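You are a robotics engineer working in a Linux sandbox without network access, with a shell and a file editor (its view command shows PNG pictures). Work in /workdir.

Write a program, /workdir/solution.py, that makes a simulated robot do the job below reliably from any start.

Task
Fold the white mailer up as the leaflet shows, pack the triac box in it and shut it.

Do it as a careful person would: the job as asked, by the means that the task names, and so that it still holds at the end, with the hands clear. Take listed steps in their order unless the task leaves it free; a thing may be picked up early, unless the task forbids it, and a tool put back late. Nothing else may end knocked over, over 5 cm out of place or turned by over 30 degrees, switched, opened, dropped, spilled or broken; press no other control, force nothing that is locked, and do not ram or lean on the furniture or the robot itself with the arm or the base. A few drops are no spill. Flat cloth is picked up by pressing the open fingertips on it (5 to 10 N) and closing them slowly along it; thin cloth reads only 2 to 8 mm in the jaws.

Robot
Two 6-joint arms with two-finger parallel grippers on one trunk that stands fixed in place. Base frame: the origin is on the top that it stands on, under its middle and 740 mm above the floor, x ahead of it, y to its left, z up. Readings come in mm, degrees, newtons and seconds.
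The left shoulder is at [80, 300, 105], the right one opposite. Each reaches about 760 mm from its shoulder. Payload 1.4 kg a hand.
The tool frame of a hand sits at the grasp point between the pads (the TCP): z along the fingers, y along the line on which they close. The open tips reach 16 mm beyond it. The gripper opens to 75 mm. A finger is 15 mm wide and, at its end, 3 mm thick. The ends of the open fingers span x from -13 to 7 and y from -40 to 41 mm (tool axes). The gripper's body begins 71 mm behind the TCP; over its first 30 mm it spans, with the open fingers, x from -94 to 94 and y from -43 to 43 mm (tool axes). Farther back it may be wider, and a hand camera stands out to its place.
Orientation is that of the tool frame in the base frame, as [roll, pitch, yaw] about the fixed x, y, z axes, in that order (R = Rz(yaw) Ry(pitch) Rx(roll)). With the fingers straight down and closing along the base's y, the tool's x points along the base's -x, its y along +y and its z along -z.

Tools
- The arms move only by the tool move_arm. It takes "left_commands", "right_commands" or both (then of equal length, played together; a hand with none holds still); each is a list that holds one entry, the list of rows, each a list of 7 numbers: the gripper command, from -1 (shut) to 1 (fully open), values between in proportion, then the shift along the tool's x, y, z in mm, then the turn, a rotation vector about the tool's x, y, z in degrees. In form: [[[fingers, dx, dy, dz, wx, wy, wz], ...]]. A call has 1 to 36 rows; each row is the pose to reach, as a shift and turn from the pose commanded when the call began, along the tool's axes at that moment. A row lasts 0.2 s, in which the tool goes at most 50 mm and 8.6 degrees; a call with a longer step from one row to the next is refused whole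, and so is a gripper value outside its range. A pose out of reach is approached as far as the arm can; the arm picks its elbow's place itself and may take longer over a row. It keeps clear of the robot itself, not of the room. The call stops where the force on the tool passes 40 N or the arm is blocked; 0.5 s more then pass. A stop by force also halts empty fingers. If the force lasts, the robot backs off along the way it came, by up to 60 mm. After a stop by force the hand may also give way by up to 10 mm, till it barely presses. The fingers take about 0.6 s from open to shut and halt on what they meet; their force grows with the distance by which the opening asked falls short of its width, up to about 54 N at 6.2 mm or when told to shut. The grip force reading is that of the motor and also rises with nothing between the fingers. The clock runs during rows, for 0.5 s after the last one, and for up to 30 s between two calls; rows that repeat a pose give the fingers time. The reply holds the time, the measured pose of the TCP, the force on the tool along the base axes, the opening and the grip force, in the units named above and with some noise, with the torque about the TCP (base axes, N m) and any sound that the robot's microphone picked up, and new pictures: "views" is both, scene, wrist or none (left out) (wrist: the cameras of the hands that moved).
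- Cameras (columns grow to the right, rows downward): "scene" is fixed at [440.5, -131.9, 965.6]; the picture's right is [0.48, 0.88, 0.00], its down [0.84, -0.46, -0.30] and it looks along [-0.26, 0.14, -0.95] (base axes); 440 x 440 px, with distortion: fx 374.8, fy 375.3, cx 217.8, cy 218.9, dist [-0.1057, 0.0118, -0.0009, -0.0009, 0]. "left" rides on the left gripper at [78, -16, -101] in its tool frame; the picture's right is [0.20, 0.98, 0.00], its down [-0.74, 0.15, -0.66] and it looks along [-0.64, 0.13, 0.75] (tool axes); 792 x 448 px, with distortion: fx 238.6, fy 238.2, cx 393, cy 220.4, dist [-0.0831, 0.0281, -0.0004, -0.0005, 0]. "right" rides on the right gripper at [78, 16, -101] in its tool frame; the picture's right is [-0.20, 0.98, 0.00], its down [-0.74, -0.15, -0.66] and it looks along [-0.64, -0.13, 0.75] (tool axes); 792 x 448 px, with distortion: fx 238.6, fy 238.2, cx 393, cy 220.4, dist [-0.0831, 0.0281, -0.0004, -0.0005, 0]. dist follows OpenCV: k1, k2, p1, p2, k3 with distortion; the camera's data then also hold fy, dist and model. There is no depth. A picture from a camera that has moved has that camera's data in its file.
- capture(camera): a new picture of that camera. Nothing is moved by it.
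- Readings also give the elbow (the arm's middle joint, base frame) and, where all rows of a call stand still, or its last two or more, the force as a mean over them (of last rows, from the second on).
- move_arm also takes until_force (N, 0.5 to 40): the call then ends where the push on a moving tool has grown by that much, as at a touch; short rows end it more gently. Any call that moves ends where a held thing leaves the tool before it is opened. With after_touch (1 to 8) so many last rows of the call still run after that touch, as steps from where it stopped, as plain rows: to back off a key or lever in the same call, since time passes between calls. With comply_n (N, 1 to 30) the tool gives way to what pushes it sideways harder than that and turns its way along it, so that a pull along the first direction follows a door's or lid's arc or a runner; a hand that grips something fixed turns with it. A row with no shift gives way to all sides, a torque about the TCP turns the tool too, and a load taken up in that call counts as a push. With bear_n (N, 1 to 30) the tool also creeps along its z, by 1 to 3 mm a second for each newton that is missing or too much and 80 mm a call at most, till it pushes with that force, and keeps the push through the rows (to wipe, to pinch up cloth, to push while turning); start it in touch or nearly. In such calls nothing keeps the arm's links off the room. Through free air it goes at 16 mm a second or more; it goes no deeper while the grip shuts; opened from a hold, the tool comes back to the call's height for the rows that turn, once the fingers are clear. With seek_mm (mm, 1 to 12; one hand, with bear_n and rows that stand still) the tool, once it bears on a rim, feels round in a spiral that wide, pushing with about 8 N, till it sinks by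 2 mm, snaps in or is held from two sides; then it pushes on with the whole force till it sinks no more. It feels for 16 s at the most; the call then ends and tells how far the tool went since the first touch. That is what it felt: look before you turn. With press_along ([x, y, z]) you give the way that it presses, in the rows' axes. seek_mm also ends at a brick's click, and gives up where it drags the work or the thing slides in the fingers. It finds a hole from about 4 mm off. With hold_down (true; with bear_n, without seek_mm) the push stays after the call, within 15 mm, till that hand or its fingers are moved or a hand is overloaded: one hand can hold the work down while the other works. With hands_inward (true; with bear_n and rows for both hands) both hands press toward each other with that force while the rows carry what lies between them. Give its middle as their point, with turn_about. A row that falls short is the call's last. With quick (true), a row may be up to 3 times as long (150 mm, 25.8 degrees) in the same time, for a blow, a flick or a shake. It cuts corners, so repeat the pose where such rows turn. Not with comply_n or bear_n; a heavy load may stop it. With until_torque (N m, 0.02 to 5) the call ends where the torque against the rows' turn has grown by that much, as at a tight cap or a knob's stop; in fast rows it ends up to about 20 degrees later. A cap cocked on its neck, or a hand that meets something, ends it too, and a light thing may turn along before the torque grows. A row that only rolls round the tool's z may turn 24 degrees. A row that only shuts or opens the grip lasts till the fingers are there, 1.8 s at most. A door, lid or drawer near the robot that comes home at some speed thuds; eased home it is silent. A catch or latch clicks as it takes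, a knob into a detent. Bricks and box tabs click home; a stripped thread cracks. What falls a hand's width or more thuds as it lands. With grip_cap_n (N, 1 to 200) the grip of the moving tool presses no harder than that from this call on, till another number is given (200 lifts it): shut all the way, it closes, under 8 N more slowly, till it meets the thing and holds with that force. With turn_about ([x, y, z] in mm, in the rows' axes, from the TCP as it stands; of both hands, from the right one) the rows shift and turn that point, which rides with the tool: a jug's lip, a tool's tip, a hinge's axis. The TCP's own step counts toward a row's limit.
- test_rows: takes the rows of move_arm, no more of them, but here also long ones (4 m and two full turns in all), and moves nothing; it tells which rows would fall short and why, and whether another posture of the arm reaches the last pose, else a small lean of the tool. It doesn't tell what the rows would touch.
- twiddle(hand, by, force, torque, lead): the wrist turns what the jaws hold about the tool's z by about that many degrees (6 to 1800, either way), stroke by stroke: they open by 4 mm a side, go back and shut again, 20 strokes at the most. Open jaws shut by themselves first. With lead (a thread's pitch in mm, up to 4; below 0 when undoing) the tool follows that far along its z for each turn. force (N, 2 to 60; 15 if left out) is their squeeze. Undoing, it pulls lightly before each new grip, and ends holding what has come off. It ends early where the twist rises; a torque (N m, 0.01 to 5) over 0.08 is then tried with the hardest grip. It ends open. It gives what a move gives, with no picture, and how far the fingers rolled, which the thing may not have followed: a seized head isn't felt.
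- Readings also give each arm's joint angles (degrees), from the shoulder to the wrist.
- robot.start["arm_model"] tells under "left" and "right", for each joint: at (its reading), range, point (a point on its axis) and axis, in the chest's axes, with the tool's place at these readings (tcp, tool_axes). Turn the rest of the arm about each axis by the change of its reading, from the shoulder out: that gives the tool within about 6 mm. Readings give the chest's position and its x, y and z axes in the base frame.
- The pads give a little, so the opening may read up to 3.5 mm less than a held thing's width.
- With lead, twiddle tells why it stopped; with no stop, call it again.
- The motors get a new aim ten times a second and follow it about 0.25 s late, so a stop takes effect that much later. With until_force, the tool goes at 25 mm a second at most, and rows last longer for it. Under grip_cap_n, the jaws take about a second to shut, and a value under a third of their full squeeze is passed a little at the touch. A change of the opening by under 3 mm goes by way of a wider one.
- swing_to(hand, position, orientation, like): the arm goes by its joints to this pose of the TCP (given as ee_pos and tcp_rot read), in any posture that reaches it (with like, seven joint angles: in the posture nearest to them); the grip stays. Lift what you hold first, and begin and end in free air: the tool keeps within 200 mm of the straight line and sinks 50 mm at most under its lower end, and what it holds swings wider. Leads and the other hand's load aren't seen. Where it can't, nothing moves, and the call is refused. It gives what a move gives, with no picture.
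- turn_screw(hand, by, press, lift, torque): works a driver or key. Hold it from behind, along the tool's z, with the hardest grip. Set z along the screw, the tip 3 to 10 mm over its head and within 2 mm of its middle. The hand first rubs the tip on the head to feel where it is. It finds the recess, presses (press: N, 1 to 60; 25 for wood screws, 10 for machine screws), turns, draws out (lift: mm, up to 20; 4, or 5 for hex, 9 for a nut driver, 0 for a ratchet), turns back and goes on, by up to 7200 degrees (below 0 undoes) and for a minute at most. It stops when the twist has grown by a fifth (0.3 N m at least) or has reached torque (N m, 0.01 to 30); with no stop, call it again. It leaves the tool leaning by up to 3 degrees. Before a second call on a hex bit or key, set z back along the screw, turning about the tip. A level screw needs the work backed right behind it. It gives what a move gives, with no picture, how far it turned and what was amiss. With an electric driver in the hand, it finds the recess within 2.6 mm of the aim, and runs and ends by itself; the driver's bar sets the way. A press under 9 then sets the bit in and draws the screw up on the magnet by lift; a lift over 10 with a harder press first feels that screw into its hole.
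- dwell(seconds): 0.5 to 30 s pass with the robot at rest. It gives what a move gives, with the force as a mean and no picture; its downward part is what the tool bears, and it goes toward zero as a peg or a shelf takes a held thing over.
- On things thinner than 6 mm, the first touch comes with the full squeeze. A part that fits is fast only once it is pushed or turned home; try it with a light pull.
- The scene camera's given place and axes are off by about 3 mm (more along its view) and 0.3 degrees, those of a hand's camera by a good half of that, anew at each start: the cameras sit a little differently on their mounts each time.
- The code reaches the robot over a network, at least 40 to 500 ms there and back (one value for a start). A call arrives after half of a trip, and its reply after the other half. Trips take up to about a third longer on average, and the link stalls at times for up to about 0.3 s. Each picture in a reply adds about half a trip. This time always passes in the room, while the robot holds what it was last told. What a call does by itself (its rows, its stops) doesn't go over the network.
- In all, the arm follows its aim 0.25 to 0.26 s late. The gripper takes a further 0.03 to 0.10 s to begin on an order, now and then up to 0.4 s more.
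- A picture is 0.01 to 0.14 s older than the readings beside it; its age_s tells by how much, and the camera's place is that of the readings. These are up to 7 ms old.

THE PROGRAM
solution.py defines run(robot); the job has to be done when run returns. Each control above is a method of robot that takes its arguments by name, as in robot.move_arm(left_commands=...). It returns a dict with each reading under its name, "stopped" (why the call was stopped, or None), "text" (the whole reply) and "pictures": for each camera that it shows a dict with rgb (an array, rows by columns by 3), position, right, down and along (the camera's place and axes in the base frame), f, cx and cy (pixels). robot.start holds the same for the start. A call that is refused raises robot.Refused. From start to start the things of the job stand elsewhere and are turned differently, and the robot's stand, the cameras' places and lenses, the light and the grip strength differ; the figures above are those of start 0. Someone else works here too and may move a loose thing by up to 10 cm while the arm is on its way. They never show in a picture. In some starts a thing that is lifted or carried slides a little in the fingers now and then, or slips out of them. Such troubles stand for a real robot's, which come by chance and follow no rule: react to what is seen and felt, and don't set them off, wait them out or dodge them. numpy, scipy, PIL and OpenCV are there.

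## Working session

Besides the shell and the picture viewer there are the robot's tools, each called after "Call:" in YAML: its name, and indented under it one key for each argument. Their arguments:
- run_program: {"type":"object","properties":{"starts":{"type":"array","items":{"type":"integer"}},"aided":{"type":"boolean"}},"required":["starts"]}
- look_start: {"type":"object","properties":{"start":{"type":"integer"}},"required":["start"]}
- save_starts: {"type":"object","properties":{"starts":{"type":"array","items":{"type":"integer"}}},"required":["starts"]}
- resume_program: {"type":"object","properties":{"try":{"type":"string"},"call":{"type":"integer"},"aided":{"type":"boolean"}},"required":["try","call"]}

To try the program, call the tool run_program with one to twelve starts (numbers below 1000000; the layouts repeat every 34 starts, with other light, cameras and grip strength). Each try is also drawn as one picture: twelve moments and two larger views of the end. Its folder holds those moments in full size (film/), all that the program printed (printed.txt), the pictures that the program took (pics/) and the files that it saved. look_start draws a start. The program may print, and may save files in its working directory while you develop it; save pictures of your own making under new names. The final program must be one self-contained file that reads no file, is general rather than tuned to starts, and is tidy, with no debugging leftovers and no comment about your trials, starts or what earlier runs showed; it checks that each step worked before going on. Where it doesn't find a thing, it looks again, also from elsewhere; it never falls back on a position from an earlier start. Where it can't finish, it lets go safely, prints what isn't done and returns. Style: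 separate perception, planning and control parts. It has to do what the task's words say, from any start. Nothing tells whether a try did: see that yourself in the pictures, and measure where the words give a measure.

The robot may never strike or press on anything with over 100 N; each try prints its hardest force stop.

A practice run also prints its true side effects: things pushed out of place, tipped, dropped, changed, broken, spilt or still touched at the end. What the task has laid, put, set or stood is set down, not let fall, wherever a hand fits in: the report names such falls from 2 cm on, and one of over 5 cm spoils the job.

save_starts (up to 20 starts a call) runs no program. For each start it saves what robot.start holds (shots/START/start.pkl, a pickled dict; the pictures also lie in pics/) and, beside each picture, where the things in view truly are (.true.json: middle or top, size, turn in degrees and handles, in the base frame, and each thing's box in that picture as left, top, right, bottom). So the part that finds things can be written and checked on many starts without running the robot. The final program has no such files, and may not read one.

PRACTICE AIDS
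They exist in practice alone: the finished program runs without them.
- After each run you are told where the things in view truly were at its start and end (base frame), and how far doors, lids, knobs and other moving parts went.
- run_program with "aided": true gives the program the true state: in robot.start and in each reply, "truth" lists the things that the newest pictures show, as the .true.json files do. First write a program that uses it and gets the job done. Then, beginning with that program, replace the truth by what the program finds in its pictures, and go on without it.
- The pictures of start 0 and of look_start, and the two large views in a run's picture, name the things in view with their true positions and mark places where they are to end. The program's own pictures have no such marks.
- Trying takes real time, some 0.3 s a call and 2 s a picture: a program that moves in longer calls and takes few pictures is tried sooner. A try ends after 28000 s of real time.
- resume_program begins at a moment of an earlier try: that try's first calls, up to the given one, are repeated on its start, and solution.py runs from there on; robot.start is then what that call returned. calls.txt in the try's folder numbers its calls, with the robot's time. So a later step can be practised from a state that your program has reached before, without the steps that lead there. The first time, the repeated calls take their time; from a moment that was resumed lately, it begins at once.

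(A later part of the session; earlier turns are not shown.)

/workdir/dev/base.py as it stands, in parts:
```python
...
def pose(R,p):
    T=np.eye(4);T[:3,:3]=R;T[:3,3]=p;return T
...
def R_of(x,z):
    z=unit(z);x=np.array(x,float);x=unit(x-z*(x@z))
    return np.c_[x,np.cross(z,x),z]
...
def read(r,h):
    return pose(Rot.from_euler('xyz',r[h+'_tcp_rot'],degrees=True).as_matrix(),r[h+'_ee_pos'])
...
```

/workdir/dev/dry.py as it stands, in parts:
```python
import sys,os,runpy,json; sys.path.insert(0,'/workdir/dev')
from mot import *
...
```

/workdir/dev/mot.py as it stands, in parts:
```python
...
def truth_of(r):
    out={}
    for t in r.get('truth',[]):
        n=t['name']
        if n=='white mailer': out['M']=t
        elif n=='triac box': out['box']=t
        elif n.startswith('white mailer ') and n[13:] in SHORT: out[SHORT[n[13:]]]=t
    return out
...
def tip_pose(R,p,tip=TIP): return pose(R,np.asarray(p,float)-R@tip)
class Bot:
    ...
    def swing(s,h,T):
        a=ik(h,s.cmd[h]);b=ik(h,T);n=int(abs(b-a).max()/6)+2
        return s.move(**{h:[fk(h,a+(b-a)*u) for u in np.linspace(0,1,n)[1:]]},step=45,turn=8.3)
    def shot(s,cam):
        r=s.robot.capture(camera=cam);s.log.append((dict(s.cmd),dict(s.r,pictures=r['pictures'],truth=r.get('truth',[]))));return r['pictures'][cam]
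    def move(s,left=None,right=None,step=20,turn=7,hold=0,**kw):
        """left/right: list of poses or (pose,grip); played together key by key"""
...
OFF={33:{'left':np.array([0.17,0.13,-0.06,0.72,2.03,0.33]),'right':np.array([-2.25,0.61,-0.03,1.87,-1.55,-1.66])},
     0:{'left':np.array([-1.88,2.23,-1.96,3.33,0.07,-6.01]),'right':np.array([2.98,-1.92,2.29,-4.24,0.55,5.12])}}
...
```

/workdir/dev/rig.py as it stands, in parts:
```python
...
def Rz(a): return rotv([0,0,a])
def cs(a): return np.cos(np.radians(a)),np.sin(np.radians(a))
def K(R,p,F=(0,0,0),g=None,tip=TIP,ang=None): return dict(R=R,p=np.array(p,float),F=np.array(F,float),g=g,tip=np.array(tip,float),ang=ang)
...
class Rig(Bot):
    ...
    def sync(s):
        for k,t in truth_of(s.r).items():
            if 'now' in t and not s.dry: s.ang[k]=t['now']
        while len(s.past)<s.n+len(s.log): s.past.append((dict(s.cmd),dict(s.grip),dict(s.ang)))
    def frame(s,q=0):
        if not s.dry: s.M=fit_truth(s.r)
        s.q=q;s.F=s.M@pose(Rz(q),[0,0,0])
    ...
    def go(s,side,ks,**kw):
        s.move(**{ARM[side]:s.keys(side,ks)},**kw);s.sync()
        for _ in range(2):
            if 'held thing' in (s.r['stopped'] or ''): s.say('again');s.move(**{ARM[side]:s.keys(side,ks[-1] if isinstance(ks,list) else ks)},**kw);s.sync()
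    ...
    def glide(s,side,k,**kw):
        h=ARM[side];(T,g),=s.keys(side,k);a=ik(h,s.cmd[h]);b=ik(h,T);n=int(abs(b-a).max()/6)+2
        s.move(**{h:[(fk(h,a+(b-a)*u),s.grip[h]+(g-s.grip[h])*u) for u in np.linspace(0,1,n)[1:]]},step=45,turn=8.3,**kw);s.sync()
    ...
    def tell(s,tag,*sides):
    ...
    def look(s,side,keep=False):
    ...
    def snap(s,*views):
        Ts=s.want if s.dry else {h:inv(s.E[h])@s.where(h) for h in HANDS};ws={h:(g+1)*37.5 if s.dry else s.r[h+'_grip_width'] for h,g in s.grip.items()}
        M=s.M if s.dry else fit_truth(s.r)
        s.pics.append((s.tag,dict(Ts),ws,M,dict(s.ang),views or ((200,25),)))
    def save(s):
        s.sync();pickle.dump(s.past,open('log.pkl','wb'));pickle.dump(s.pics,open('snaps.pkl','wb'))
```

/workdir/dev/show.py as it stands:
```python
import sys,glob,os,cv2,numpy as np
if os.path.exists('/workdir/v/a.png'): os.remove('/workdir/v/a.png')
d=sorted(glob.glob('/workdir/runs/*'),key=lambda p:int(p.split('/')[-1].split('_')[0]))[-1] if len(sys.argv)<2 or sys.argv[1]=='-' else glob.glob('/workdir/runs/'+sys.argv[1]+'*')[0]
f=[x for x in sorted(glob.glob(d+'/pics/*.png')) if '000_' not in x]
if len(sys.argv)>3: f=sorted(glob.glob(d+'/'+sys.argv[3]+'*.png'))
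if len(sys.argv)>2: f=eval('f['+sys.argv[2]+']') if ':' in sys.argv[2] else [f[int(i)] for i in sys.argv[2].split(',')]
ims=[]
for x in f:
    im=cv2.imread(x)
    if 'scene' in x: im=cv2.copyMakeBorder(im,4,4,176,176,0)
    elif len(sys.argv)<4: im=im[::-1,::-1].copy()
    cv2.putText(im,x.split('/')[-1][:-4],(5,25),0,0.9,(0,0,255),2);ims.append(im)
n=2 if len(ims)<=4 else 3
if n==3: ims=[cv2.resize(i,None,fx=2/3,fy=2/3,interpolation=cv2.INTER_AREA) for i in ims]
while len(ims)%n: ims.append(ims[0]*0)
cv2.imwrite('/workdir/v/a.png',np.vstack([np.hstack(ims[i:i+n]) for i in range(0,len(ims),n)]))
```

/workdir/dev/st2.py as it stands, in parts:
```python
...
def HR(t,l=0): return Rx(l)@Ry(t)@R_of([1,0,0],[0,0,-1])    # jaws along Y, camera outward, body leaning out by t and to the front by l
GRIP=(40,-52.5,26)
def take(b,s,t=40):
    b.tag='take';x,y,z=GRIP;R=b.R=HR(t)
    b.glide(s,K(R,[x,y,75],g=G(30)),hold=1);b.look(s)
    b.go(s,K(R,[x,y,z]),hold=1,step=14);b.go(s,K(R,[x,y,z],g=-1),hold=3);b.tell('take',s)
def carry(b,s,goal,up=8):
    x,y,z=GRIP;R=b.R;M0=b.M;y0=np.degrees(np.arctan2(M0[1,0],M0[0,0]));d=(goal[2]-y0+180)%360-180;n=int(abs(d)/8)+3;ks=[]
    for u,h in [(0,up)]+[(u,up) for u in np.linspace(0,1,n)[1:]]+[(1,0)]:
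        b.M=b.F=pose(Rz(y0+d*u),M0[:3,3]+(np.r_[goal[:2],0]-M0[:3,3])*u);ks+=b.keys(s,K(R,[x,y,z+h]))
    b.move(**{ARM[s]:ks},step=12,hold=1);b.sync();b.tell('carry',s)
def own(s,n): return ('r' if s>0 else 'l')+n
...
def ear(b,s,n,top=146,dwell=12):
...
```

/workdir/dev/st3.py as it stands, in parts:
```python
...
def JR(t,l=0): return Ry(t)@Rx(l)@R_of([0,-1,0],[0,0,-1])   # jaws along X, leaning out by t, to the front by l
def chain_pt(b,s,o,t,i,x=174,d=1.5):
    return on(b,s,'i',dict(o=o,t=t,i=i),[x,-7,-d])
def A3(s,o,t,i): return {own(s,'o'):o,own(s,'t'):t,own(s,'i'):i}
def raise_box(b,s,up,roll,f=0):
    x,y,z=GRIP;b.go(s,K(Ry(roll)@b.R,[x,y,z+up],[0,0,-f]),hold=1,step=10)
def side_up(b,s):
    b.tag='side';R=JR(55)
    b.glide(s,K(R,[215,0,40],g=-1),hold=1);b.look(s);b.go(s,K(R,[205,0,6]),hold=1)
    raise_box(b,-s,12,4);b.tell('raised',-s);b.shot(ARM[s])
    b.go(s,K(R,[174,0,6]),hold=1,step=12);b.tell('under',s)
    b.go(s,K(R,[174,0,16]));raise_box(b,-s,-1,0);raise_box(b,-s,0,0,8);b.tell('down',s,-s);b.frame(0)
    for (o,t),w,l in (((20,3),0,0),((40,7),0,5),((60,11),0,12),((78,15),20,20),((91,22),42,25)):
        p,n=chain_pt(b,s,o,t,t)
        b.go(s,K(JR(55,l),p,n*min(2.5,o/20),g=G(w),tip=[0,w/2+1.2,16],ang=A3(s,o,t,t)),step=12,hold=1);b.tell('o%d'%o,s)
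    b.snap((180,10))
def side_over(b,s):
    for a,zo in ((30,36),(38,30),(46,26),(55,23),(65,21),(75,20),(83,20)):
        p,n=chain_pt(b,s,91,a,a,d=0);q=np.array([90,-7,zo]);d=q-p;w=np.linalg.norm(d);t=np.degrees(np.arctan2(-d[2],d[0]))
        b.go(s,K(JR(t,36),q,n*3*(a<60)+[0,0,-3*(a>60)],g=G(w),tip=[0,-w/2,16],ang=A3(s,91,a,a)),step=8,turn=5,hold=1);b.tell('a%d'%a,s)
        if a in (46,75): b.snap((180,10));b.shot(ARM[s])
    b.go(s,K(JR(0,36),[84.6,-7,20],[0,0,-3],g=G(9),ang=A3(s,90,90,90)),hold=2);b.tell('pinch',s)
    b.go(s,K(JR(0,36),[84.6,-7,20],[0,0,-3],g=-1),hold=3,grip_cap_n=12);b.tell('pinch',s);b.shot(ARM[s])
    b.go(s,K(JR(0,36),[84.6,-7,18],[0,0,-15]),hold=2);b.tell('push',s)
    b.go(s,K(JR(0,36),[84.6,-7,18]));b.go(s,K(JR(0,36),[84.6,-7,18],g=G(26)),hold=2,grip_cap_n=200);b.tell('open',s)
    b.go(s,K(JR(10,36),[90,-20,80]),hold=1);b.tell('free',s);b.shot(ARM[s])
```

Call:
resume_program:
  try: "024_start33"
  call: 17
  aided: true

```text
start 33: the program ran to its end; ended at 306 s after 106 calls; force stops 0; side effects: mailer front is still touched; picture: runs/032_start33/film.png
truly, at the start (base frame, mm): white mailer middle [252.0, -7.0, 2.0], turned 89.0 degrees; triac box middle [228.0, 252.0, 14.0], turned -118.0 degrees; white mailer inside top [248.0, -7.0, 3.0], turned 89.0 degrees; white mailer right inner wall middle [256.0, 159.0, 2.0], turned to 0.0 degrees (shut 90.0, open 0.0); white mailer left inner wall middle [248.0, -174.0, 2.0], turned to 0.0 degrees (shut 90.0, open 0.0); white mailer left front ear middle [324.0, -116.0, 2.0], turned to -0.0 degrees (shut 90.0, open 0.0); white mailer right front ear middle [329.0, 98.0, 2.0], turned to -0.0 degrees (shut 90.0, open 0.0); white mailer left wall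 top middle [249.0, -147.0, 2.0], turned to -0.0 degrees (shut 90.0, open 0.0); white mailer right wall top middle [256.0, 132.0, 2.0], turned to 0.0 degrees (shut 90.0, open 0.0); white mailer left outer wall middle [249.0, -120.0, 2.0], turned to -0.0 degrees (shut 90.0, open 0.0); white mailer right outer wall middle [255.0, 105.0, 2.0], turned to -0.0 degrees (shut 90.0, open 0.0); white mailer left back ear middle [175.0, -112.0, 2.0], turned to 0.0 degrees (shut 90.0, open 0.0); white mailer right back ear middle [181.0, 102.0, 2.0], turned to 0.0 degrees (shut 90.0, open 0.0); white mailer front wall middle [327.0, -9.0, 2.0], turned to 0.0 degrees (shut 90.0, open 0.0); white mailer right lid wing middle [104.0, 91.0, 2.0], turned to 0.0 degrees (shut 90.0, open 0.0); white mailer left lid wing middle [99.0, -98.0, 2.0], turned to 0.0 degrees (shut 90.0, open 0.0)
truly, at the end (base frame, mm): white mailer middle [244.0, -40.0, 2.0], turned -92.0 degrees; triac box middle [230.0, 360.0, 14.0], turned 180.0 degrees; white mailer inside top [248.0, -40.0, 3.0], turned -92.0 degrees; white mailer left wall top middle [246.0, 45.0, 50.0], turned to 84.2 degrees (shut 90.0, open 0.0); white mailer right front ear middle [187.0, -145.0, 24.0], turned to -9.6 degrees (shut 90.0, open 0.0); white mailer front wall middle [193.0, -39.0, 25.0], turned to 91.5 degrees (shut 90.0, open 0.0); white mailer left inner wall middle [246.0, 42.0, 27.0], turned to 94.9 degrees (shut 90.0, open 0.0); white mailer left outer wall middle [247.0, 49.0, 26.0], turned to 89.4 degrees (shut 90.0, open 0.0); white mailer right outer wall middle [241.0, -152.0, 2.0], turned to 1.0 degrees (shut 90.0, open 0.0); white mailer left back ear middle [277.0, 44.0, 26.0], turned to 89.4 degrees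 (shut 90.0, open 0.0); white mailer left lid wing middle [303.0, 53.0, 101.0], turned to 1.3 degrees (shut 90.0, open 0.0); white mailer right wall top middle [240.0, -180.0, 2.0], turned to 0.3 degrees (shut 90.0, open 0.0); white mailer back wall middle [297.0, -41.0, 26.0], turned to 86.5 degrees (shut 90.0, open 0.0); white mailer right back ear middle [299.0, -148.0, 24.0], turned to -13.3 degrees (shut 90.0, open 0.0); white mailer lid middle [301.0, -41.0, 99.0], turned to 1.2 degrees (shut 90.0, open 0.0); white mailer right inner wall middle [240.0, -206.0, 3.0], turned to 0.1 degrees (shut 90.0, open 0.0)
truly, parts that move: white mailer right inner wall turns from 90 (shut) to 0 (open) degrees: 0 at the start, 0 to 0.1 on the way, 0.1 at the end; white mailer left inner wall turns from 90 (shut) to 0 (open) degrees: 0 at the start, 0 to 108.7 on the way, 94.9 at the end; white mailer left front ear turns from 90 (shut) to 0 (open) degrees: -0 at the start, -22.1 to 156.9 on the way, 89.4 at the end; white mailer right front ear turns from 90 (shut) to 0 (open) degrees: -0 at the start, -22.1 to 0.1 on the way, -9.6 at the end; white mailer left wall top turns from 90 (shut) to 0 (open) degrees: -0 at the start, -0 to 98.5 on the way, 84.2 at the end; white mailer right wall top turns from 90 (shut) to 0 (open) degrees: 0 at the start, 0 to 0.3 on the way, 0.3 at the end; white mailer left outer wall turns from 90 (shut) to 0 (open) degrees: -0 at the start, -0.5 to 90.6 on the way, 89.4 at the end; white mailer right outer wall turns from 90 (shut) to 0 (open) degrees: -0 at the start, -0 to 2.6 on the way, 1 at the end
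```

```bash
cd /workdir && ./o
```

```text
02:37:18
look left 161 169 [-0.8 -1.2 -1.2]
hold #21 l[34 0 0] e[4 0 -1] F[2 0 20] w0 M0,0,0°t0|  
look right 143 203 [-4.9 -8.3 -2.7]
under #24 r[173 98 -25] e[1 0 -3] F[1 0 0] w0 M0,0,0°t0|  
wing #25 r[21 98 112] e[0 0 -2] F[2 -1 0] w0 M0,0,0°t0| B100 L8 lw3  
off #26 r[106 2 27] e[1 2 -1] F[0 0 1] w0 M0,0,0°t0| B50 L1 lw2  
a48 #27 r[80 1 29] e[-1 1 1] F[1 1 2] w0 M0,0,0°t0|  
    a49 r39 x-0.2
a62 #28 r[68 -1 38] e[-5 -1 4] F[0 0 -1] w0 M0,0,0°t0| B63  
    a70 r40 x-1.3
a80 #29 r[56 -1 44] e[-5 -1 5] F[2 1 -2] w0 M0,0,0°t0| B80  
    a87 r42 x-2.0
a98 #30 r[46 0 45] e[-4 0 4] F[4 0 -2] w0 M0,0,0°t0| B95  
    a101 r43 x-2.0
a116 #31 r[34 0 42] e[-3 0 4] F[4 -1 2] w0 M0,0,0°t0| B112  
    a117 r44 x-2.0
a135 #32 r[22 0 36] e[-4 0 4] F[4 0 2] w0 M0,0,0°t0| B131  
    a135 r44 x-2.0
left #34 r[22 0 36] e[-5 0 4] F[3 -1 1] w0 M0,0,0°t0|  
f12 #35 r[19 -1 29] e[-3 -1 2] F[1 -1 9] w0 M0,0,0°t0| B139 lbe-6 rbe-6  
f17 #36 r[18 -1 26] e[-2 -1 1] F[1 -1 14] w0 M0,0,0°t0| B143 lbe-14 rbe-14  
dwell #37 r[16 -1 23] e[-4 -1 -2] F[2 0 14] w0 M0,-1,0°t0| B148 lbe-28 rbe-28  
free #38 r[140 -1 47] e[0 -1 -3] F[0 0 -1] w0 M0,-2,0°t0| B88 lbe-14 rbe-14  
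look right 117 162 [ 5.7 -3.2  0.4]
hold #44 r[ 5 -13 0] e[5 -8 -1] F[0 -1 25] w0 M0,0,0°t0|  
look left 130 176 [-0.1  2.  -2.7]
under #47 l[91 69 -20] e[1 -1 -2] F[1 0 0] w0 M0,0,0°t0|  
a15 #49 l[90 68 6] e[-1 -2 -3] F[0 1 -5] w0 M0,0,0°t0| F16  
    a11 r38 x0.5
a32 #50 l[84 68 20] e[-3 -2 0] F[1 0 -6] w0 M0,0,0°t0| F34  
    a35 r37 x0.1
a50 #51 l[77 68 28] e[-2 -2 -2] F[2 2 -6] w0 M0,0,0°t0| F46  
    a51 r37 x-0.1
a68 #52 l[68 69 34] e[-2 -1 -3] F[4 1 -4] w0 M0,0,0°t0| F63  
    a68 r36 x-0.2
a86 #53 l[57 69 39] e[-1 -1 -2] F[4 1 -2] w0 M0,0,0°t0| F82  
    a86 r37 x-0.3
a104 #54 l[45 69 39] e[0 -1 -2] F[3 1 -1] w0 M-1,1,-1°t0| F101  
    a105 r38 x-0.5
a120 #55 l[34 69 36] e[0 -1 -2] F[4 1 2] w0 M0,1,-1°t0| F117  
    a121 r38 x-0.7
a135 #56 l[26 69 30] e[0 -1 -2] F[3 -1 3] w0 M0,1,-1°t0| F133  
    a137 r38 x-1.0
f11 #57 l[25 70 25] e[3 0 -3] F[1 -1 10] w0 M-1,1,-1°t0| F139 lfe-8 rfe-8  
f15 #58 l[23 70 23] e[3 0 -3] F[3 0 14] w0 M-1,1,-1°t0| F143 lfe-18 rfe-18  
dwell #59 l[22 70 22] e[2 0 -4] F[3 1 13] w0 M-1,2,-2°t0| lfe-22 rfe-22  
free #60 l[109 70 50] e[-1 0 0] F[-1 0 0] w0 M-1,2,-2°t0| F86 lfe-10 rfe-10  
done #63 M-1,2,-2°t0|  
look right 88 204 [ 7.3 -4.5 -0.8]
take #68 r[41 -53 25] e[1 0 -1] F[-1 -1 0] w2 M0,2,0°t0| F89  
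carry #69 r[40 -51 28] e[0 2 2] F[-1 0 0] w2 M6,5,-1°t3| F87 B85  
look right 35 72 [ 3.9 -3.4  0.2]
grip #74 r[42 -54 25] e[2 -1 -1] F[-2 1 8] w2 M1,2,0°t0| F91  
look left 142 235 [-1.9 -1.1  0.9]
a90 #78 l[89 -14 23] e[-1 -3 0] F[1 1 0] w0 M0,0,0°t0| lfe95  
a146 #79 l[54 -32 24] e[0 -7 0] F[0 1 0] w0 M0,0,0°t0| lfe157  
dwell #80 l[54 -32 24] e[0 -7 0] F[1 1 1] w0 M0,0,0°t0|  
free #81 l[150 -2 68] e[0 -2 -2] F[-2 0 -1] w0 M0,0,0°t0| lfe94  
look left 150 215 [ 1.   0.1 -1.4]
a90 #85 l[87 14 29] e[-3 -1 0] F[1 0 0] w0 M0,0,0°t0| B89 lbe96  
a146 #86 l[53 31 27] e[-2 5 3] F[1 -1 1] w0 M0,0,0°t0| B84 lbe149  
dwell #87 l[52 31 27] e[-2 5 3] F[1 -1 -1] w0 M0,0,0°t0|  
free #88 l[149 2 72] e[-1 2 2] F[0 1 1] w0 M0,0,0°t0| B82 lbe89  
nudge #90 l[98 46 109] e[0 4 1] F[1 1 1] w0 M0,0,0°t1| B93 lw3  
after #91 l[152 70 108] e[2 0 0] F[0 2 1] w0 M0,0,0°t0| B89 lw1  
look left 233 389 [-2.6  0.8 -1.7]
raised#95 r[44 -53 35] e[4 -1 -3] F[-1 0 0] w2 M3,1,-1°t5| F88 B87 ro3  
under #97 l[175 0 5] e[1 0 -1] F[2 1 -1] w0 M4,1,-1°t4|  
down #100 l[174 0 13] e[0 0 -3] F[1 0 0] w0 r[42 -55 24] e[2 -2 -2] F[2 0 8] w2 M2,2,0°t0| F92 lo10 lt6 li5  
o20 #101 l[169 -3 30] e[0 4 -2] F[2 1 -1] w0 M0,0,0°t0| lo15 lt10 li9  
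o40 #102 l[148 -5 63] e[-2 2 3] F[1 2 0] w0 M0,0,0°t1| lo40 lt8 li7  
o60 #103 l[120 -7 83] e[-2 0 3] F[2 0 -1] w0 M0,0,0°t0| lo65  
o78 #104 l[89 -8 88] e[-2 -1 2] F[1 2 0] w20 M0,0,0°t0| lo88 lt6 li5  
o91 #105 l[66 -8 78] e[1 -1 -2] F[2 0 3] w42 M0,0,0°t0| lbe93 lo91 lt38 li13  
a30 #106 l[91 -9 34] e[1 -2 -2] F[0 0 2] w48 M0,0,0°t0| lt61 li10  
a38 #107 l[92 -9 27] e[2 -2 -3] F[-1 1 3] w49 M0,0,0°t0| lt77  
a46 #108 l[94 -10 21] e[4 -3 -5] F[0 0 1] w48 M0,0,0°t0| lt98  
a55 #110 l[92 -9 20] e[2 -2 -3] F[0 0 3] w43 M0,0,0°t0| lbe91 li22  
a65 #111 l[90 -9 19] e[0 -2 -2] F[1 0 2] w35 M0,0,0°t0| li39  
a75 #112 l[90 -9 18] e[0 -2 -2] F[1 -1 2] w25 M0,0,0°t0| li56  
a83 #114 l[87 -9 21] e[-3 -2 1] F[3 -2 4] w21 M0,0,0°t0| lfe89 lbe89 lo89 li62  
pinch #115 l[84 -9 23] e[0 -2 3] F[2 -1 4] w9 M0,0,0°t0| lt71 li109  
pinch #116 l[84 -9 23] e[0 -2 3] F[0 0 4] w9 M0,0,0°t0|  
push #118 l[85 -12 14] e[0 -5 -4] F[0 0 13] w9 M0,0,0°t0| lt85 li96   heard: click
open #120 l[84 -8 16] e[0 -1 -2] F[-1 0 1] w26 M0,0,0°t0| ro1  
free #121 l[90 -19 77] e[0 1 -3] F[0 0 0] w26 M0,0,0°t0|  
end #123 M0,0,0°t0|  
```

```bash
cd /workdir && cat > dev/st4.py <<'E'
from st3 import *
def release(b,s):
    x,y,z=GRIP;R=b.R;b.go(s,K(R,[x,y,z]));b.go(s,K(R,[x,y,z],g=G(18)),hold=2);b.go(s,[K(R,[x+10,y,70]),K(R,[150,y,100])],step=25);b.tell('rel',s)
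def swap(b,s,goal):
    release(b,-s);b.frame(0);take(b,s);carry(b,s,goal);b.frame(0);b.look(s);raise_box(b,s,0,0,8);b.frame(0)
def pack(b):
    b.tag='pack';t=truth_of(b.r).get('box') or dict(centre=[230,360],yaw=180);c=np.array(t['centre'][:2]+[0.]);a=t['yaw']%360
    def P(az,p): return tip_pose(R_of([*cs(az),0],[0,0,-1]),p)
    b.swing('left',P(a,c+[0,0,80]));b.move(left=[(None,1),P(a,c+[0,0,8])],hold=1);b.move(left=(None,-1),hold=3,grip_cap_n=20);b.move(left=P(a,c+[0,0,75]));b.sync()
    R=HR(0);b.glide(-1,K(R,[130,-12,75]),hold=1);b.look(-1);b.go(-1,[K(R,[0,-12,72]),K(R,[0,-3,70])],hold=1);b.go(-1,K(R,[0,-3,11],[0,0,-3]),step=12,hold=2);b.tell('down',-1)
    b.go(-1,K(R,[0,-3,11],g=G(63)),hold=3,grip_cap_n=200);b.go(-1,[K(R,[0,-6,70]),K(R,[130,-20,80])]);b.tell('packed',-1)
E
cat > solution.py <<'E'
import sys; sys.path.insert(0,'/workdir/dev')
from st4 import *
def run(robot):
    b=Rig(robot,OFF[33],(32,123))
    if b.dry: b.M=pose(Rz(268),[244,-40,0])
    try:
        b.frame(0);b.R=HR(40);b.look(1);b.go(-1,K(JR(20,30),[170,-20,100]));swap(b,-1,(235,30,270));ear(b,1,'fe');ear(b,1,'be');b.frame(0);side_up(b,1);side_over(b,1)
        b.go(1,K(JR(20,30),[170,-20,100]));release(b,-1);b.shot('scene');b.sync();b.frame(0);pack(b);b.shot('scene');b.sync();b.tell('end')
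    finally: b.save()
E
sed -i 's/^    def frame(s,q=0):\n//' dev/rig.py; python dev/dry.py 33 | sed 's/..fing.F-1.//' | awk 'NF>5' | head -32
```

```text
a90 [ 63 -17  23]  r.fing[rfe+7]
be [121  79  22]  r.fing[rw-1] r.body[rw+3]
under [ 40 -52  25] li+8]
a55 [90 -7 21]  r.fing[ro+6 ri+7]
a65 [90 -7 20]  r.fing[rfe+6 ro+3 ri+4]
a75 [90 -7 20]  r.fing[rfe+4 ro+1 rt+4 ri+2]
down [ 0 -3 11] l.fing[F+3 L+1 rw+1]
down [ 0 -6 70] l.fing[L+6 rw+6]
```

Call:
resume_program:
  try: "032_start33"
  call: 123
  aided: true

```text
start 33: the program ran to its end; ended at 461 s after 73 calls; force stops 0; side effects: mailer left inner is still touched; picture: runs/033_start33/film.png
truly, at the start (base frame, mm): white mailer middle [252.0, -7.0, 2.0], turned 89.0 degrees; triac box middle [228.0, 252.0, 14.0], turned -118.0 degrees; white mailer inside top [248.0, -7.0, 3.0], turned 89.0 degrees; white mailer right inner wall middle [256.0, 159.0, 2.0], turned to 0.0 degrees (shut 90.0, open 0.0); white mailer left inner wall middle [248.0, -174.0, 2.0], turned to 0.0 degrees (shut 90.0, open 0.0); white mailer left front ear middle [324.0, -116.0, 2.0], turned to -0.0 degrees (shut 90.0, open 0.0); white mailer right front ear middle [329.0, 98.0, 2.0], turned to -0.0 degrees (shut 90.0, open 0.0); white mailer left wall top middle [249.0, -147.0, 2.0], turned to -0.0 degrees (shut 90.0, open 0.0); white mailer right wall top middle [256.0, 132.0, 2.0], turned to 0.0 degrees (shut 90.0, open 0.0); white mailer left outer wall middle [249.0, -120.0, 2.0], turned to -0.0 degrees (shut 90.0, open 0.0); white mailer right outer wall middle [255.0, 105.0, 2.0], turned to -0.0 degrees (shut 90.0, open 0.0); white mailer left back ear middle [175.0, -112.0, 2.0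], turned to 0.0 degrees (shut 90.0, open 0.0); white mailer right back ear middle [181.0, 102.0, 2.0], turned to 0.0 degrees (shut 90.0, open 0.0); white mailer front wall middle [327.0, -9.0, 2.0], turned to 0.0 degrees (shut 90.0, open 0.0); white mailer right lid wing middle [104.0, 91.0, 2.0], turned to 0.0 degrees (shut 90.0, open 0.0); white mailer left lid wing middle [99.0, -98.0, 2.0], turned to 0.0 degrees (shut 90.0, open 0.0)
truly, at the end (base frame, mm): white mailer middle [254.0, 28.0, 2.0], turned -95.0 degrees; triac box middle [250.0, 33.0, 17.0], turned 86.0 degrees; white mailer inside top [258.0, 28.0, 3.0], turned -95.0 degrees; white mailer left inner wall middle [265.0, 156.0, 62.0], turned to -0.9 degrees (shut 90.0, open 0.0); white mailer left wall top middle [265.0, 153.0, 36.0], turned to 44.0 degrees (shut 90.0, open 0.0); white mailer left front ear middle [227.0, 115.0, 28.0], turned to 92.4 degrees (shut 90.0, open 0.0); white mailer left outer wall middle [263.0, 135.0, 17.0], turned to 40.0 degrees (shut 90.0, open 0.0); white mailer left lid wing middle [322.0, 117.0, 100.0], turned to 1.2 degrees (shut 90.0, open 0.0); white mailer right wall top middle [244.0, -90.0, 42.0], turned to 55.7 degrees (shut 90.0, open 0.0); white mailer left back ear middle [293.0, 110.0, 26.0], turned to 88.7 degrees (shut 90.0, open 0.0); white mailer right inner wall middle [246.0, -70.0, 59.0], turned to 36.8 degrees (shut 90.0, open 0.0); white mailer right outer wall middle [245.0, -75.0, 20.0], turned to 50.0 degrees (shut 90.0, open 0.0); white mailer right front ear middle [213.0, -54.0, 28.0], turned to 88.5 degrees (shut 90.0, open 0.0); white mailer right lid wing middle [306.0, -71.0, 100.0], turned to 1.0 degrees (shut 90.0, open 0.0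); white mailer right back ear middle [278.0, -61.0, 26.0], turned to 85.2 degrees (shut 90.0, open 0.0); white mailer front wall middle [198.0, 33.0, 25.0], turned to 78.9 degrees (shut 90.0, open 0.0)
truly, parts that move: white mailer right inner wall turns from 90 (shut) to 0 (open) degrees: 0 at the start, 0 to 65.9 on the way, 36.8 at the end; white mailer left inner wall turns from 90 (shut) to 0 (open) degrees: 0 at the start, -1.2 to 13.2 on the way, -0.9 at the end; white mailer left front ear turns from 90 (shut) to 0 (open) degrees: -0 at the start, -21.3 to 155.3 on the way, 92.4 at the end; white mailer right front ear turns from 90 (shut) to 0 (open) degrees: -0 at the start, -21.3 to 163.2 on the way, 88.5 at the end; white mailer left wall top turns from 90 (shut) to 0 (open) degrees: -0 at the start, -0 to 97.5 on the way, 44 at the end; white mailer right wall top turns from 90 (shut) to 0 (open) degrees: 0 at the start, 0 to 97.1 on the way, 55.7 at the end; white mailer left outer wall turns from 90 (shut) to 0 (open) degrees: -0 at the start, -0.4 to 92.4 on the way, 40 at the end; white mailer right outer wall turns from 90 (shut) to 0 (open) degrees: -0 at the start, -0 to 90.9 on the way, 50 at the end
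```

```bash
cd /workdir && ./o
```

```text
02:53:59
look right 40 93 [0. 0. 0.]
rel #128 r[149 -52 98] e[-1 1 -2] F[1 0 -1] w18 M-4,2,0°t0| F86 lfe93 rfe-9 lbe87 rbe-13 lo52 lt55  
look left 122 254 [-1.1 -3.4  0.8]
take #132 l[32 -48 37] e[-8 5 11] F[0 1 3] w2 M-3,3,0°t2| F92 B86 lo86 lt96 li11  
carry #133 l[32 -48 36] e[-8 4 10] F[0 0 5] w2 M-1,2,-1°t2|  
look left 107 205 [ 0.8 -5.9  1.6]
look right 50 160 [-2.3  1.7  1.4]
a90 #139 r[89 -13 23] e[-1 -2 0] F[1 -1 0] w0 M0,0,0°t2| rfe101  
a146 #140 r[54 -29 24] e[0 -5 1] F[1 1 2] w0 M0,0,0°t2| rfe163  
dwell #141 r[54 -29 24] e[-1 -5 1] F[0 0 0] w0 M0,0,0°t2|  
free #142 r[149 -1 69] e[-1 -1 -1] F[1 -1 -1] w0 M0,0,0°t2| rfe98  
look right 93 237 [-0.4 -2.2 -1.5]
a90 #146 r[86 12 28] e[-3 -1 1] F[1 0 1] w0 M0,0,0°t0| F89 rbe94  
a146 #147 r[55 29 27] e[0 2 1] F[1 -1 0] w0 M0,0,0°t0| rbe143  
dwell #148 r[54 29 27] e[0 2 1] F[1 0 -1] w0 M0,1,0°t0|  
free #149 r[149 2 71] e[-1 2 1] F[-1 -1 -2] w0 M0,1,0°t0| rbe85  
look right 213 374 [-7.2 -3.9 -0.5]
raised#153 l[36 -50 43] e[-4 2 5] F[-1 1 1] w2 M-2,3,0°t3| F86 lo82 lt91 li6  
under #155 r[179 2 3] e[5 2 -3] F[2 1 0] w0 M-4,3,1°t3|  
down #158 r[178 2 12] e[4 2 -4] F[2 0 0] w0 l[36 -50 33] e[-4 3 7] F[2 -3 12] w2 M-2,6,0°t0| ro8 rt6 ri5  
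o20 #159 r[172 -4 30] e[3 3 -2] F[1 0 0] w0 M0,0,0°t0| ro14 rt10 ri9  
o40 #160 r[149 -4 63] e[-1 3 3] F[1 1 -2] w0 M0,0,0°t0| ro39  
o60 #161 r[119 -8 84] e[-3 -1 4] F[1 0 0] w0 M0,0,0°t0| ro64 rt8 ri7  
o78 #162 r[89 -8 88] e[-2 -1 2] F[1 1 1] w20 M0,0,0°t0| rbe89 ro86 rt6 ri5  
o91 #163 r[64 -9 81] e[-1 -2 1] F[4 -3 3] w41 M0,1,0°t0| rbe96 ro91 rt32 ri13  
a30 #164 r[89 -9 35] e[-1 -2 -1] F[2 -1 2] w48 M0,1,0°t0| rbe93 rt56 ri11  
a38 #165 r[89 -9 28] e[-1 -2 -2] F[1 0 1] w49 M0,1,0°t0| rt72  
a46 #166 r[91 -10 22] e[1 -3 -4] F[1 -1 2] w47 M0,1,0°t0| rbe89 ro89 rt92  
a55 #168 r[90 -9 23] e[0 -2 0] F[-1 1 4] w43 M0,1,0°t0| rfe96 ri23  
a65 #169 r[88 -8 21] e[-2 -1 0] F[2 1 2] w35 M0,1,0°t0| rfe89 rt96 ri37  
a75 #170 r[88 -7 20] e[-2 0 0] F[0 0 3] w25 M0,1,0°t0| ri56  
a83 #172 r[86 -9 22] e[-4 -2 2] F[4 -1 6] w20 M0,1,0°t0| ri62  
pinch #173 r[77 -9 23] e[-8 -2 3] F[4 -1 4] w19 M0,1,0°t0| ri65  
pinch #174 r[77 -9 23] e[-8 -2 3] F[3 0 4] w20 M0,1,0°t0| rt95  
push #176 r[77 -11 21] e[-7 -4 3] F[2 -1 17] w20 M0,1,0°t0|  
open #178 r[76 -7 22] e[-9 0 4] F[0 0 0] w26 M0,1,0°t0| ri60  
free #179 r[90 -18 79] e[0 2 -1] F[-1 0 0] w26 M0,1,0°t0| rbe85 ro51 rt56 ri37  
rel #184 l[154 -54 93] e[4 -1 -7] F[-1 1 0] w18 M1,10,-6°t0| F79 lo53 lt55 li1  
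look left 15 62 [-1.3 -4.7  2.1]
down #193 l[-1 -6 16] e[-1 -3 5] F[0 -1 2] w51 M1,0,0°t0| li0  
packed#195 l[129 -18 78] e[-1 2 -2] F[-2 3 1] w62 M1,0,0°t0| lo40 lt44  
end #196 M1,0,0°t0|  
left hand out of reach, approached as far as the arm can: row 1 (row 1: the arm can't take that pose from this posture; short by 0.0 mm and 3.0 degrees)
```

```bash
cd /workdir && python - <<'E'
s=open('dev/st3.py').read()
a=s.index('def side_over')
s=s[:a]+'''def heard(b): return b.dry or 'click' in b.r['text'].split('heard')[-1]
def side_over(b,s):
    h=ARM[s]
    def key(t_,i_,lean,f):
        p,n=chain_pt(b,s,91,t_,i_,d=0);c,sn=cs(lean);w=(90.5-p[0])/c if lean>0 else (90.5-p[0])*c-(50-p[2])*sn
        return K(JR(lean,36),p,n*f,g=G(w),tip=[0,w/2,16],ang=A3(s,91,t_,i_))
    for a in ((52,10,50,3),(74,10,40,3),(96,10,30,3),(96,27,16,3),(96,43,3,2),(96,57,-8,1)):
        b.go(s,key(*a),step=8,turn=5,hold=1);b.tell('a%d'%(a[0]+a[1]),s)
    b.snap((180,10))
    for rock in (8,11,14):
        b.go(s,K(JR(-rock,36),[82,-7,21],g=-1,ang=A3(s,90,80,90)),hold=4,grip_cap_n=20);b.tell('pinch',s)
        b.go(s,K(JR(rock*.7,36),[84,-7,22],ang=A3(s,90,80,100)),hold=2,turn=3);b.tell('rock',s)
        b.go(s,K(JR(0,36),[84.6,-7,22]),hold=2,turn=3);b.tell('level',s)
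        if b.dry or b.r[h+'_grip_width']<12: break
        b.go(s,K(JR(-rock,36),[79,-7,21],g=G(25)),hold=2)
    b.go(s,K(JR(0,36),[84.6,-7,18],[0,0,-16],g=-1),hold=2,step=4,grip_cap_n=12);b.tell('push',s);ok=heard(b)
    b.go(s,K(JR(0,36),[84.6,-7,18]));b.go(s,K(JR(0,36),[84.6,-7,18],g=G(26)),hold=2,grip_cap_n=200);b.tell('open',s)
    b.go(s,K(JR(10,36),[90,-25,80]),hold=1);b.tell('free',s);b.shot(h);assert b.dry or b.ang[own(s,'o')]>85
'''
s=s.replace("(((20,3),0,0),((40,7),0,5),((60,11),0,12),((78,15),20,20),((91,22),42,25))","(((16,8),0,0),((40,8),0,5),((62,8),0,12),((85,8),20,20),((91,30),42,28))").replace("p,n=chain_pt(b,s,o,t,t)","p,n=chain_pt(b,s,o,t,8)").replace("ang=A3(s,o,t,t)),step=12,hold=1);b.tell('o%d'%o,s)","ang=A3(s,o,t,8)),step=12,hold=1)")
open('dev/st3.py','w').write(s)
E
cat > solution.py <<'E'
import sys; sys.path.insert(0,'/workdir/dev')
from st4 import *
def run(robot):
    b=Rig(robot,OFF[33],(32,91))
    if b.dry: b.M=pose(Rz(268),[244,-40,0])
    try:
        b.frame(0);b.R=HR(40);b.look(1);b.tell('start');side_up(b,-1);side_over(b,-1)
        b.go(-1,K(JR(20,30),[170,-20,100]));swap(b,-1,(235,30,270));ear(b,1,'fe');ear(b,1,'be');b.frame(0);side_up(b,1);side_over(b,1)
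        b.go(1,K(JR(20,30),[170,-20,100]));release(b,-1);b.shot('scene');b.sync();b.frame(0);pack(b);b.shot('scene');b.sync();b.tell('end')
    finally: b.save()
E
python dev/dry.py 33 | sed 's/..fing.F-1.//' | awk 'NF>5' | head -32
```

```text
side [215   0  40] rfe-1] r.body[rfe+8]
side [ 40 -52  38] r.fing[F+0]
down [168  -7  31] l.fing[li+5] r.fing[F+0]
a84 [50 -7 41] l.fing[lo+8] r.fing[F+0]
a123 [59 -7 26] l.fing[lfe+6 lo+2 lt+4 li+8] r.fing[F+0]
push [85 -7 18] l.fing[lo+8] r.fing[F+0]
open [ 90 -25  80] r.fing[F+0]
take [ 40 -52  26] l.fing[li+8]
take [ 40 -52  26] l.fing[F+0 li+8]
take [ 40 -52  34] l.fing[F+0]
take [ 40 -52  26] l.fing[F+0 li+8]
a90 [ 63 -18  23] l.fing[F+0 li+8] r.fing[rfe+7]
dwell [ 71 -15  23] l.fing[F+0 li+8]
be [121  78  23] l.fing[F+0 li+8] r.fing[rw+2] r.body[rw+4]
be [125  49  24] l.fing[F+0 li+8] r.fing[rw+2]
be [122  36  24] l.fing[F+0 li+8] r.body[rw+8]
be [114  24  25] l.fing[F+0 li+8]
a90 [76 13 25] l.fing[F+0 li+8] r.fing[rfe+8]
a90 [63 18 25] l.fing[F+0 li+8]
side [ 40 -52  38] l.fing[F+0]
under [ 40 -52  25] l.fing[F+0 lt+8 li+7]
under [ 40 -52  26] l.fing[F+0 li+8]
down [168  -7  31] l.fing[F+0 li+8] r.fing[ri+5]
down [122  -7  80] l.fing[F+0 li+8]
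down [55 -7 69] l.fing[F+0 li+8] r.lim[ 52. -33. 167. -13.  95.  67.] cmd:r.lim
a62 [50 -7 56] l.fing[F+0 li+8]
a84 [50 -7 41] l.fing[F+0 li+8] r.fing[ro+8]
a106 [54 -7 33] l.fing[F+0 li+8] r.fing[rfe+8 ro+5]
a123 [59 -7 26] l.fing[F+0 li+8] r.fing[rfe+5 ro+2 rt+4 ri+8]
level [85 -7 18] l.fing[F+0 li+8] r.fing[rfe-1 ro-1 rt-1 ri-1] cmd:r-post 19
push [85 -7 18] l.fing[F+0 li+8] r.fing[rfe-1 ro-1 rt-1 ri-1]
push [85 -7 18] l.fing[F+0 li+8] r.fing[ro+8]
```

Call:
resume_program:
  try: "032_start33"
  call: 91
  aided: true

```text
start 33: the program crashed; ended at 427 s after 82 calls; force stops 1, the hardest at 40 N; side effects: mailer front is still touched; picture: runs/034_start33/film.png
truly, at the start (base frame, mm): white mailer middle [252.0, -7.0, 2.0], turned 89.0 degrees; triac box middle [228.0, 252.0, 14.0], turned -118.0 degrees; white mailer inside top [248.0, -7.0, 3.0], turned 89.0 degrees; white mailer right inner wall middle [256.0, 159.0, 2.0], turned to 0.0 degrees (shut 90.0, open 0.0); white mailer left inner wall middle [248.0, -174.0, 2.0], turned to 0.0 degrees (shut 90.0, open 0.0); white mailer left front ear middle [324.0, -116.0, 2.0], turned to -0.0 degrees (shut 90.0, open 0.0); white mailer right front ear middle [329.0, 98.0, 2.0], turned to -0.0 degrees (shut 90.0, open 0.0); white mailer left wall top middle [249.0, -147.0, 2.0], turned to -0.0 degrees (shut 90.0, open 0.0); white mailer right wall top middle [256.0, 132.0, 2.0], turned to 0.0 degrees (shut 90.0, open 0.0); white mailer left outer wall middle [249.0, -120.0, 2.0], turned to -0.0 degrees (shut 90.0, open 0.0); white mailer right outer wall middle [255.0, 105.0, 2.0], turned to -0.0 degrees (shut 90.0, open 0.0); white mailer left back ear middle [175.0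, -112.0, 2.0], turned to 0.0 degrees (shut 90.0, open 0.0); white mailer right back ear middle [181.0, 102.0, 2.0], turned to 0.0 degrees (shut 90.0, open 0.0); white mailer front wall middle [327.0, -9.0, 2.0], turned to 0.0 degrees (shut 90.0, open 0.0); white mailer right lid wing middle [104.0, 91.0, 2.0], turned to 0.0 degrees (shut 90.0, open 0.0); white mailer left lid wing middle [99.0, -98.0, 2.0], turned to 0.0 degrees (shut 90.0, open 0.0)
truly, at the end (base frame, mm): white mailer middle [232.0, 24.0, 4.0], turned -89.0 degrees; triac box middle [230.0, 360.0, 14.0], turned 180.0 degrees; white mailer front wall middle [181.0, 23.0, 27.0], turned to 91.6 degrees (shut 90.0, open 0.0); white mailer right front ear middle [204.0, -62.0, 24.0], turned to 89.3 degrees (shut 90.0, open 0.0); white mailer left inner wall middle [231.0, 105.0, 32.0], turned to 99.0 degrees (shut 90.0, open 0.0); white mailer left wall top middle [230.0, 108.0, 55.0], turned to 80.0 degrees (shut 90.0, open 0.0); white mailer left outer wall middle [231.0, 112.0, 30.0], turned to 89.5 degrees (shut 90.0, open 0.0); white mailer right back ear middle [263.0, -63.0, 27.0], turned to 84.5 degrees (shut 90.0, open 0.0); white mailer right outer wall middle [233.0, -88.0, 5.0], turned to 6.0 degrees (shut 90.0, open 0.0); white mailer right lid wing middle [288.0, -72.0, 102.0], turned to 0.0 degrees (shut 90.0, open 0.0); white mailer right wall top middle [233.0, -116.0, 6.0], turned to -8.7 degrees (shut 90.0, open 0.0); white mailer right inner wall middle [234.0, -142.0, 4.0], turned to -0.8 degrees (shut 90.0, open 0.0); white mailer back wall middle [285.0, 24.0, 30.0], turned to 86.5 degrees (shut 90.0, open 0.0); white mailer left lid wing middle [286.0, 117.0, 106.0], turned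 to 1.2 degrees (shut 90.0, open 0.0); white mailer lid middle [287.0, 23.0, 103.0], turned to 0.9 degrees (shut 90.0, open 0.0); white mailer tuck flap middle [289.0, 21.0, 173.0], turned to 0.0 degrees (shut 90.0, open 0.0)
truly, parts that move: white mailer right inner wall turns from 90 (shut) to 0 (open) degrees: 0 at the start, -16.9 to 0.6 on the way, -0.8 at the end; white mailer left inner wall turns from 90 (shut) to 0 (open) degrees: 0 at the start, 0 to 104 on the way, 99 at the end; white mailer left front ear turns from 90 (shut) to 0 (open) degrees: -0 at the start, -21.3 to 155.3 on the way, 89.4 at the end; white mailer right front ear turns from 90 (shut) to 0 (open) degrees: -0 at the start, -21.3 to 159 on the way, 89.3 at the end; white mailer left wall top turns from 90 (shut) to 0 (open) degrees: -0 at the start, -0 to 99.2 on the way, 80 at the end; white mailer right wall top turns from 90 (shut) to 0 (open) degrees: 0 at the start, -40.6 to 0.6 on the way, -8.7 at the end; white mailer left outer wall turns from 90 (shut) to 0 (open) degrees: -0 at the start, -0.4 to 90.6 on the way, 89.5 at the end; white mailer right outer wall turns from 90 (shut) to 0 (open) degrees: -0 at the start, -16.7 to 7.8 on the way, 6 at the end
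Traceback (most recent call last):
  File "solution.py", line 8, in run
    b.go(-1,K(JR(20,30),[170,-20,100]));swap(b,-1,(235,30,270));ear(b,1,'fe');ear(b,1,'be');b.frame(0);side_up(b,1);side_over(b,1)
                                                                                                                    ~~~~~~~~~^^^^^
  File "/workdir/dev/st3.py", line 35, in side_over
    b.go(s,K(JR(10,36),[90,-25,80]),hold=1);b.tell('free',s);b.shot(h);assert b.dry or b.ang[own(s,'o')]>85
                                                                              ^^^^^^^^^^^^^^^^^^^^^^^^^^^^^
AssertionError
```

```bash
cd /workdir && ./o
```

```text
03:07:11
look right 38 94 [0. 0. 0.]
start #92 M0,0,0°t0| F91 B88 rfe-9 lbe89 rbe-13  
look left 230 381 [-2.5  0.9 -1.9]
raised#96 r[43 -52 37] e[3 1 -1] F[1 -1 0] w2 M-3,-2,1°t6| F87 ro3  
under #98 l[174 -1 5] e[0 -1 -1] F[0 -1 0] w0 M-3,-2,1°t6| lfe93 lo2  
down #101 l[174 -1 13] e[0 -1 -3] F[0 0 0] w0 r[42 -54 25] e[2 -1 -1] F[0 -1 8] w2 M-3,-2,1°t0| F91 B87 lo11 ro1 lt6 li5  
a62 #107 l[56 -8 69] e[1 -1 0] F[1 0 3] w55 M1,0,0°t0| lbe92 lo91 lt62 li11  
a84 #108 l[54 -9 49] e[4 -2 -6] F[1 1 2] w52 M1,0,0°t0| lbe91 lt96  
a106 #109 l[53 -8 37] e[3 -1 -4] F[-1 -1 2] w46 M1,0,0°t0| lt99 li26  
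a123 #110 l[58 -8 29] e[4 -1 -3] F[-1 0 2] w38 M1,0,0°t0| li42  
a139 #111 l[59 -7 27] e[0 0 0] F[0 0 0] w31 M0,0,0°t0| li48  
a153 #112 l[64 -8 23] e[-2 -1 2] F[0 1 0] w27 M0,0,0°t0| li58  
pinch #113 l[81 -6 25] e[-1 1 4] F[-2 -1 3] w21 M1,0,0°t0| lbe92 lt76 li90  
rock #114 l[84 -6 23] e[0 1 1] F[-4 0 3] w9 M0,0,0°t0| lfe90 lbe89 li104  
level #115 l[84 -6 23] e[-1 1 1] F[0 -1 0] w9 M0,0,0°t0| lt80 li101   heard: click
push #116 l[84 -9 20] e[-1 -2 2] F[0 -1 18] w9 M1,0,0°t0|  
open #118 l[84 -6 22] e[-1 1 4] F[0 0 0] w25 M1,0,0°t0|  
free #119 l[93 -24 78] e[3 1 -2] F[0 -1 0] w25 M1,0,0°t0|  
rel #124 r[150 -52 97] e[0 1 -3] F[-2 -1 1] w18 M-2,-3,0°t0|  
look left 196 299 [-0.3 -2.9  2.1]
take #128 l[40 -53 29] e[0 0 3] F[0 0 2] w2 M0,-1,0°t0|  
carry #129 l[39 -52 29] e[-1 0 3] F[0 -1 4] w2 M3,-1,0°t0|  
look left 84 149 [ 0.8 -2.5  0.1]
look right 89 156 [-4.2 -2.3  2.8]
a90 #135 r[90 -15 23] e[1 -4 0] F[1 0 0] w0 M0,0,0°t1| rfe87 li99  
a146 #136 r[55 -31 24] e[1 -6 0] F[1 0 0] w0 M0,0,0°t1| rfe159  
dwell #137 r[55 -31 24] e[1 -6 1] F[1 0 1] w0 M0,0,0°t1|  
free #138 r[150 -2 69] e[0 -2 -1] F[-1 -2 -1] w0 M0,0,0°t1| rfe95  
look right 91 197 [-0.3 -4.9 -1.8]
a90 #142 r[88 11 28] e[-1 -2 1] F[2 -1 0] w0 M0,0,0°t0| rbe89  
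a146 #143 r[56 28 27] e[1 1 2] F[1 0 0] w0 M0,0,0°t0| rbe142  
dwell #144 r[55 28 28] e[1 1 2] F[1 0 0] w0 M0,0,0°t0|  
free #145 r[150 1 71] e[0 1 1] F[0 -1 -1] w0 M0,0,0°t0| rbe85  
look right 109 226 [-4.6 -3.5 -0.7]
raised#149 l[31 -49 55] e[-9 3 17] F[1 0 0] w2 M12,3,0°t7| F88 ro-17 rt-10 ri-9  
under #151 r[182 1 3] e[8 1 -3] F[7 0 5] w0 M11,6,1°t7| ro-5 rt-34 ri-17  
down #154 r[180 3 10] e[6 3 -6] F[1 0 0] w0 l[38 -53 32] e[-2 -1 6] F[0 0 1] w2 M1,0,1°t1| ro6 rt-10 ri-2  
a62 #160 r[60 -10 53] e[ 5 -3 -16] F[1 1 2] w55 M-1,0,0°t1| rt-8  
a84 #161 r[55 -8 45] e[ 5 -1 -11] F[0 1 1] w53 M-1,0,0°t0| ro3 ri0  
a106 #162 r[55 -4 33] e[5 3 -8] F[2 -1 2] w46 M-1,0,0°t0|  
a123 #163 r[66 -6 20] e[12 1 -13] F[0 1 0] w37 M-1,0,0°t0|  
a139 #164 r[77 -9 13] e[18 -2 -13] F[3 0 0] w31 M-1,0,0°t0| rfe92  
a153 #165 r[77 -6 14] e[11 1 -7] F[0 0 -1] w29 M-1,0,0°t0|  
pinch #166 r[85 -3 16] e[3 4 -5] F[2 -1 1] w6 M-1,0,0°t0| rfe86  
rock #167 r[84 -2 17] e[0 5 -5] F[-5 0 0] w4 M3,1,-1°t1| rfe91 ro6 rt-10 ri-1  
level #168 r[86 -3 17] e[2 4 -5] F[0 1 -1] w2 M4,0,-1°t1|  
push #169 r[84 -7 10] e[-1 0 -8] F[0 0 15] w2 M1,-2,0°t1| F92 rfe89 rt-9  
open #171 r[86 -5 13] e[1 2 -5] F[-1 0 1] w25 M1,-2,0°t2|  
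free #172 r[95 -21 74] e[5 4 -6] F[-1 0 -1] w25 M1,-2,0°t2|  
                                                                                                                    ~~~~~~~~~^^^^^
  File "/workdir/dev/st3.py", line 35, in side_over
    b.go(s,K(JR(10,36),[90,-25,80]),hold=1);b.tell('free',s);b.shot(h);assert b.dry or b.ang[own(s,'o')]>85
                                                                              ^^^^^^^^^^^^^^^^^^^^^^^^^^^^^
AssertionError
right hand out of reach, approached as far as the arm can: row 12 (row 12: the arm would meet the robot's body; short by 2.0 mm and 6.0 degrees)
```

```bash
cd /workdir && awk '/^#/{n=substr($1,2)+0} /_ee_pos|_force:|stopped|reach|heard/{if(n>=145&&n<=151&&$1!~/grasp/)printf "%s %s\n",n,$0}' runs/034*/replies.txt | cut -c1-250; grep -n 'stopped' runs/034*/replies.txt | cut -c1-250;  python dev/show.py - -7:-1 fit
```

```text
145 left_ee_pos: [177.8, 71.3, 44.5]
145 left_force: [0.1, 2.8, 11.7]
145 right_ee_pos: [228.6, -130.1, 85.5]
145 right_force: [-1.3, 0.3, -1.2]
146 left_ee_pos: [177.9, 71.2, 44.5]
146 left_force: [-0.8, 0.7, 11.6]
146 right_ee_pos: [220.0, -182.6, 30.7]
146 right_force: [-1.3, 0.3, -1.1]
146 right hand out of reach, approached as far as the arm can: row 12 (row 12: the arm would meet the robot's body; short by 2.0 mm and 6.0 degrees)
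148 left_ee_pos: [178.2, 68.7, 46.9]
148 left_force: [0.4, 0.6, 0.1]
148 right_ee_pos: [223.3, -177.9, 17.8]
148 right_force: [-0.8, -0.8, 0.3]
148 stopped in row 3 (right hand): the force on the tool passed its limit at 40 N (the readings are from after the stop); the commanded pose is now the measured one
149 left_ee_pos: [181.9, 62.5, 69.0]
149 left_force: [-0.1, 1.2, 0.4]
149 right_ee_pos: [225.4, -179.6, 16.7]
149 right_force: [1.5, -1.4, 0.6]
151 left_ee_pos: [183.2, 62.7, 69.1]
151 left_force: [0.9, 2.6, 0.3]
151 right_ee_pos: [231.9, -167.5, 10.2]
151 right_force: [-0.2, -7.4, 5.4]
938:stopped in row 3 (right hand): the force on the tool passed its limit at 40 N (the readings are from after the stop); the commanded pose is now the measured one
```

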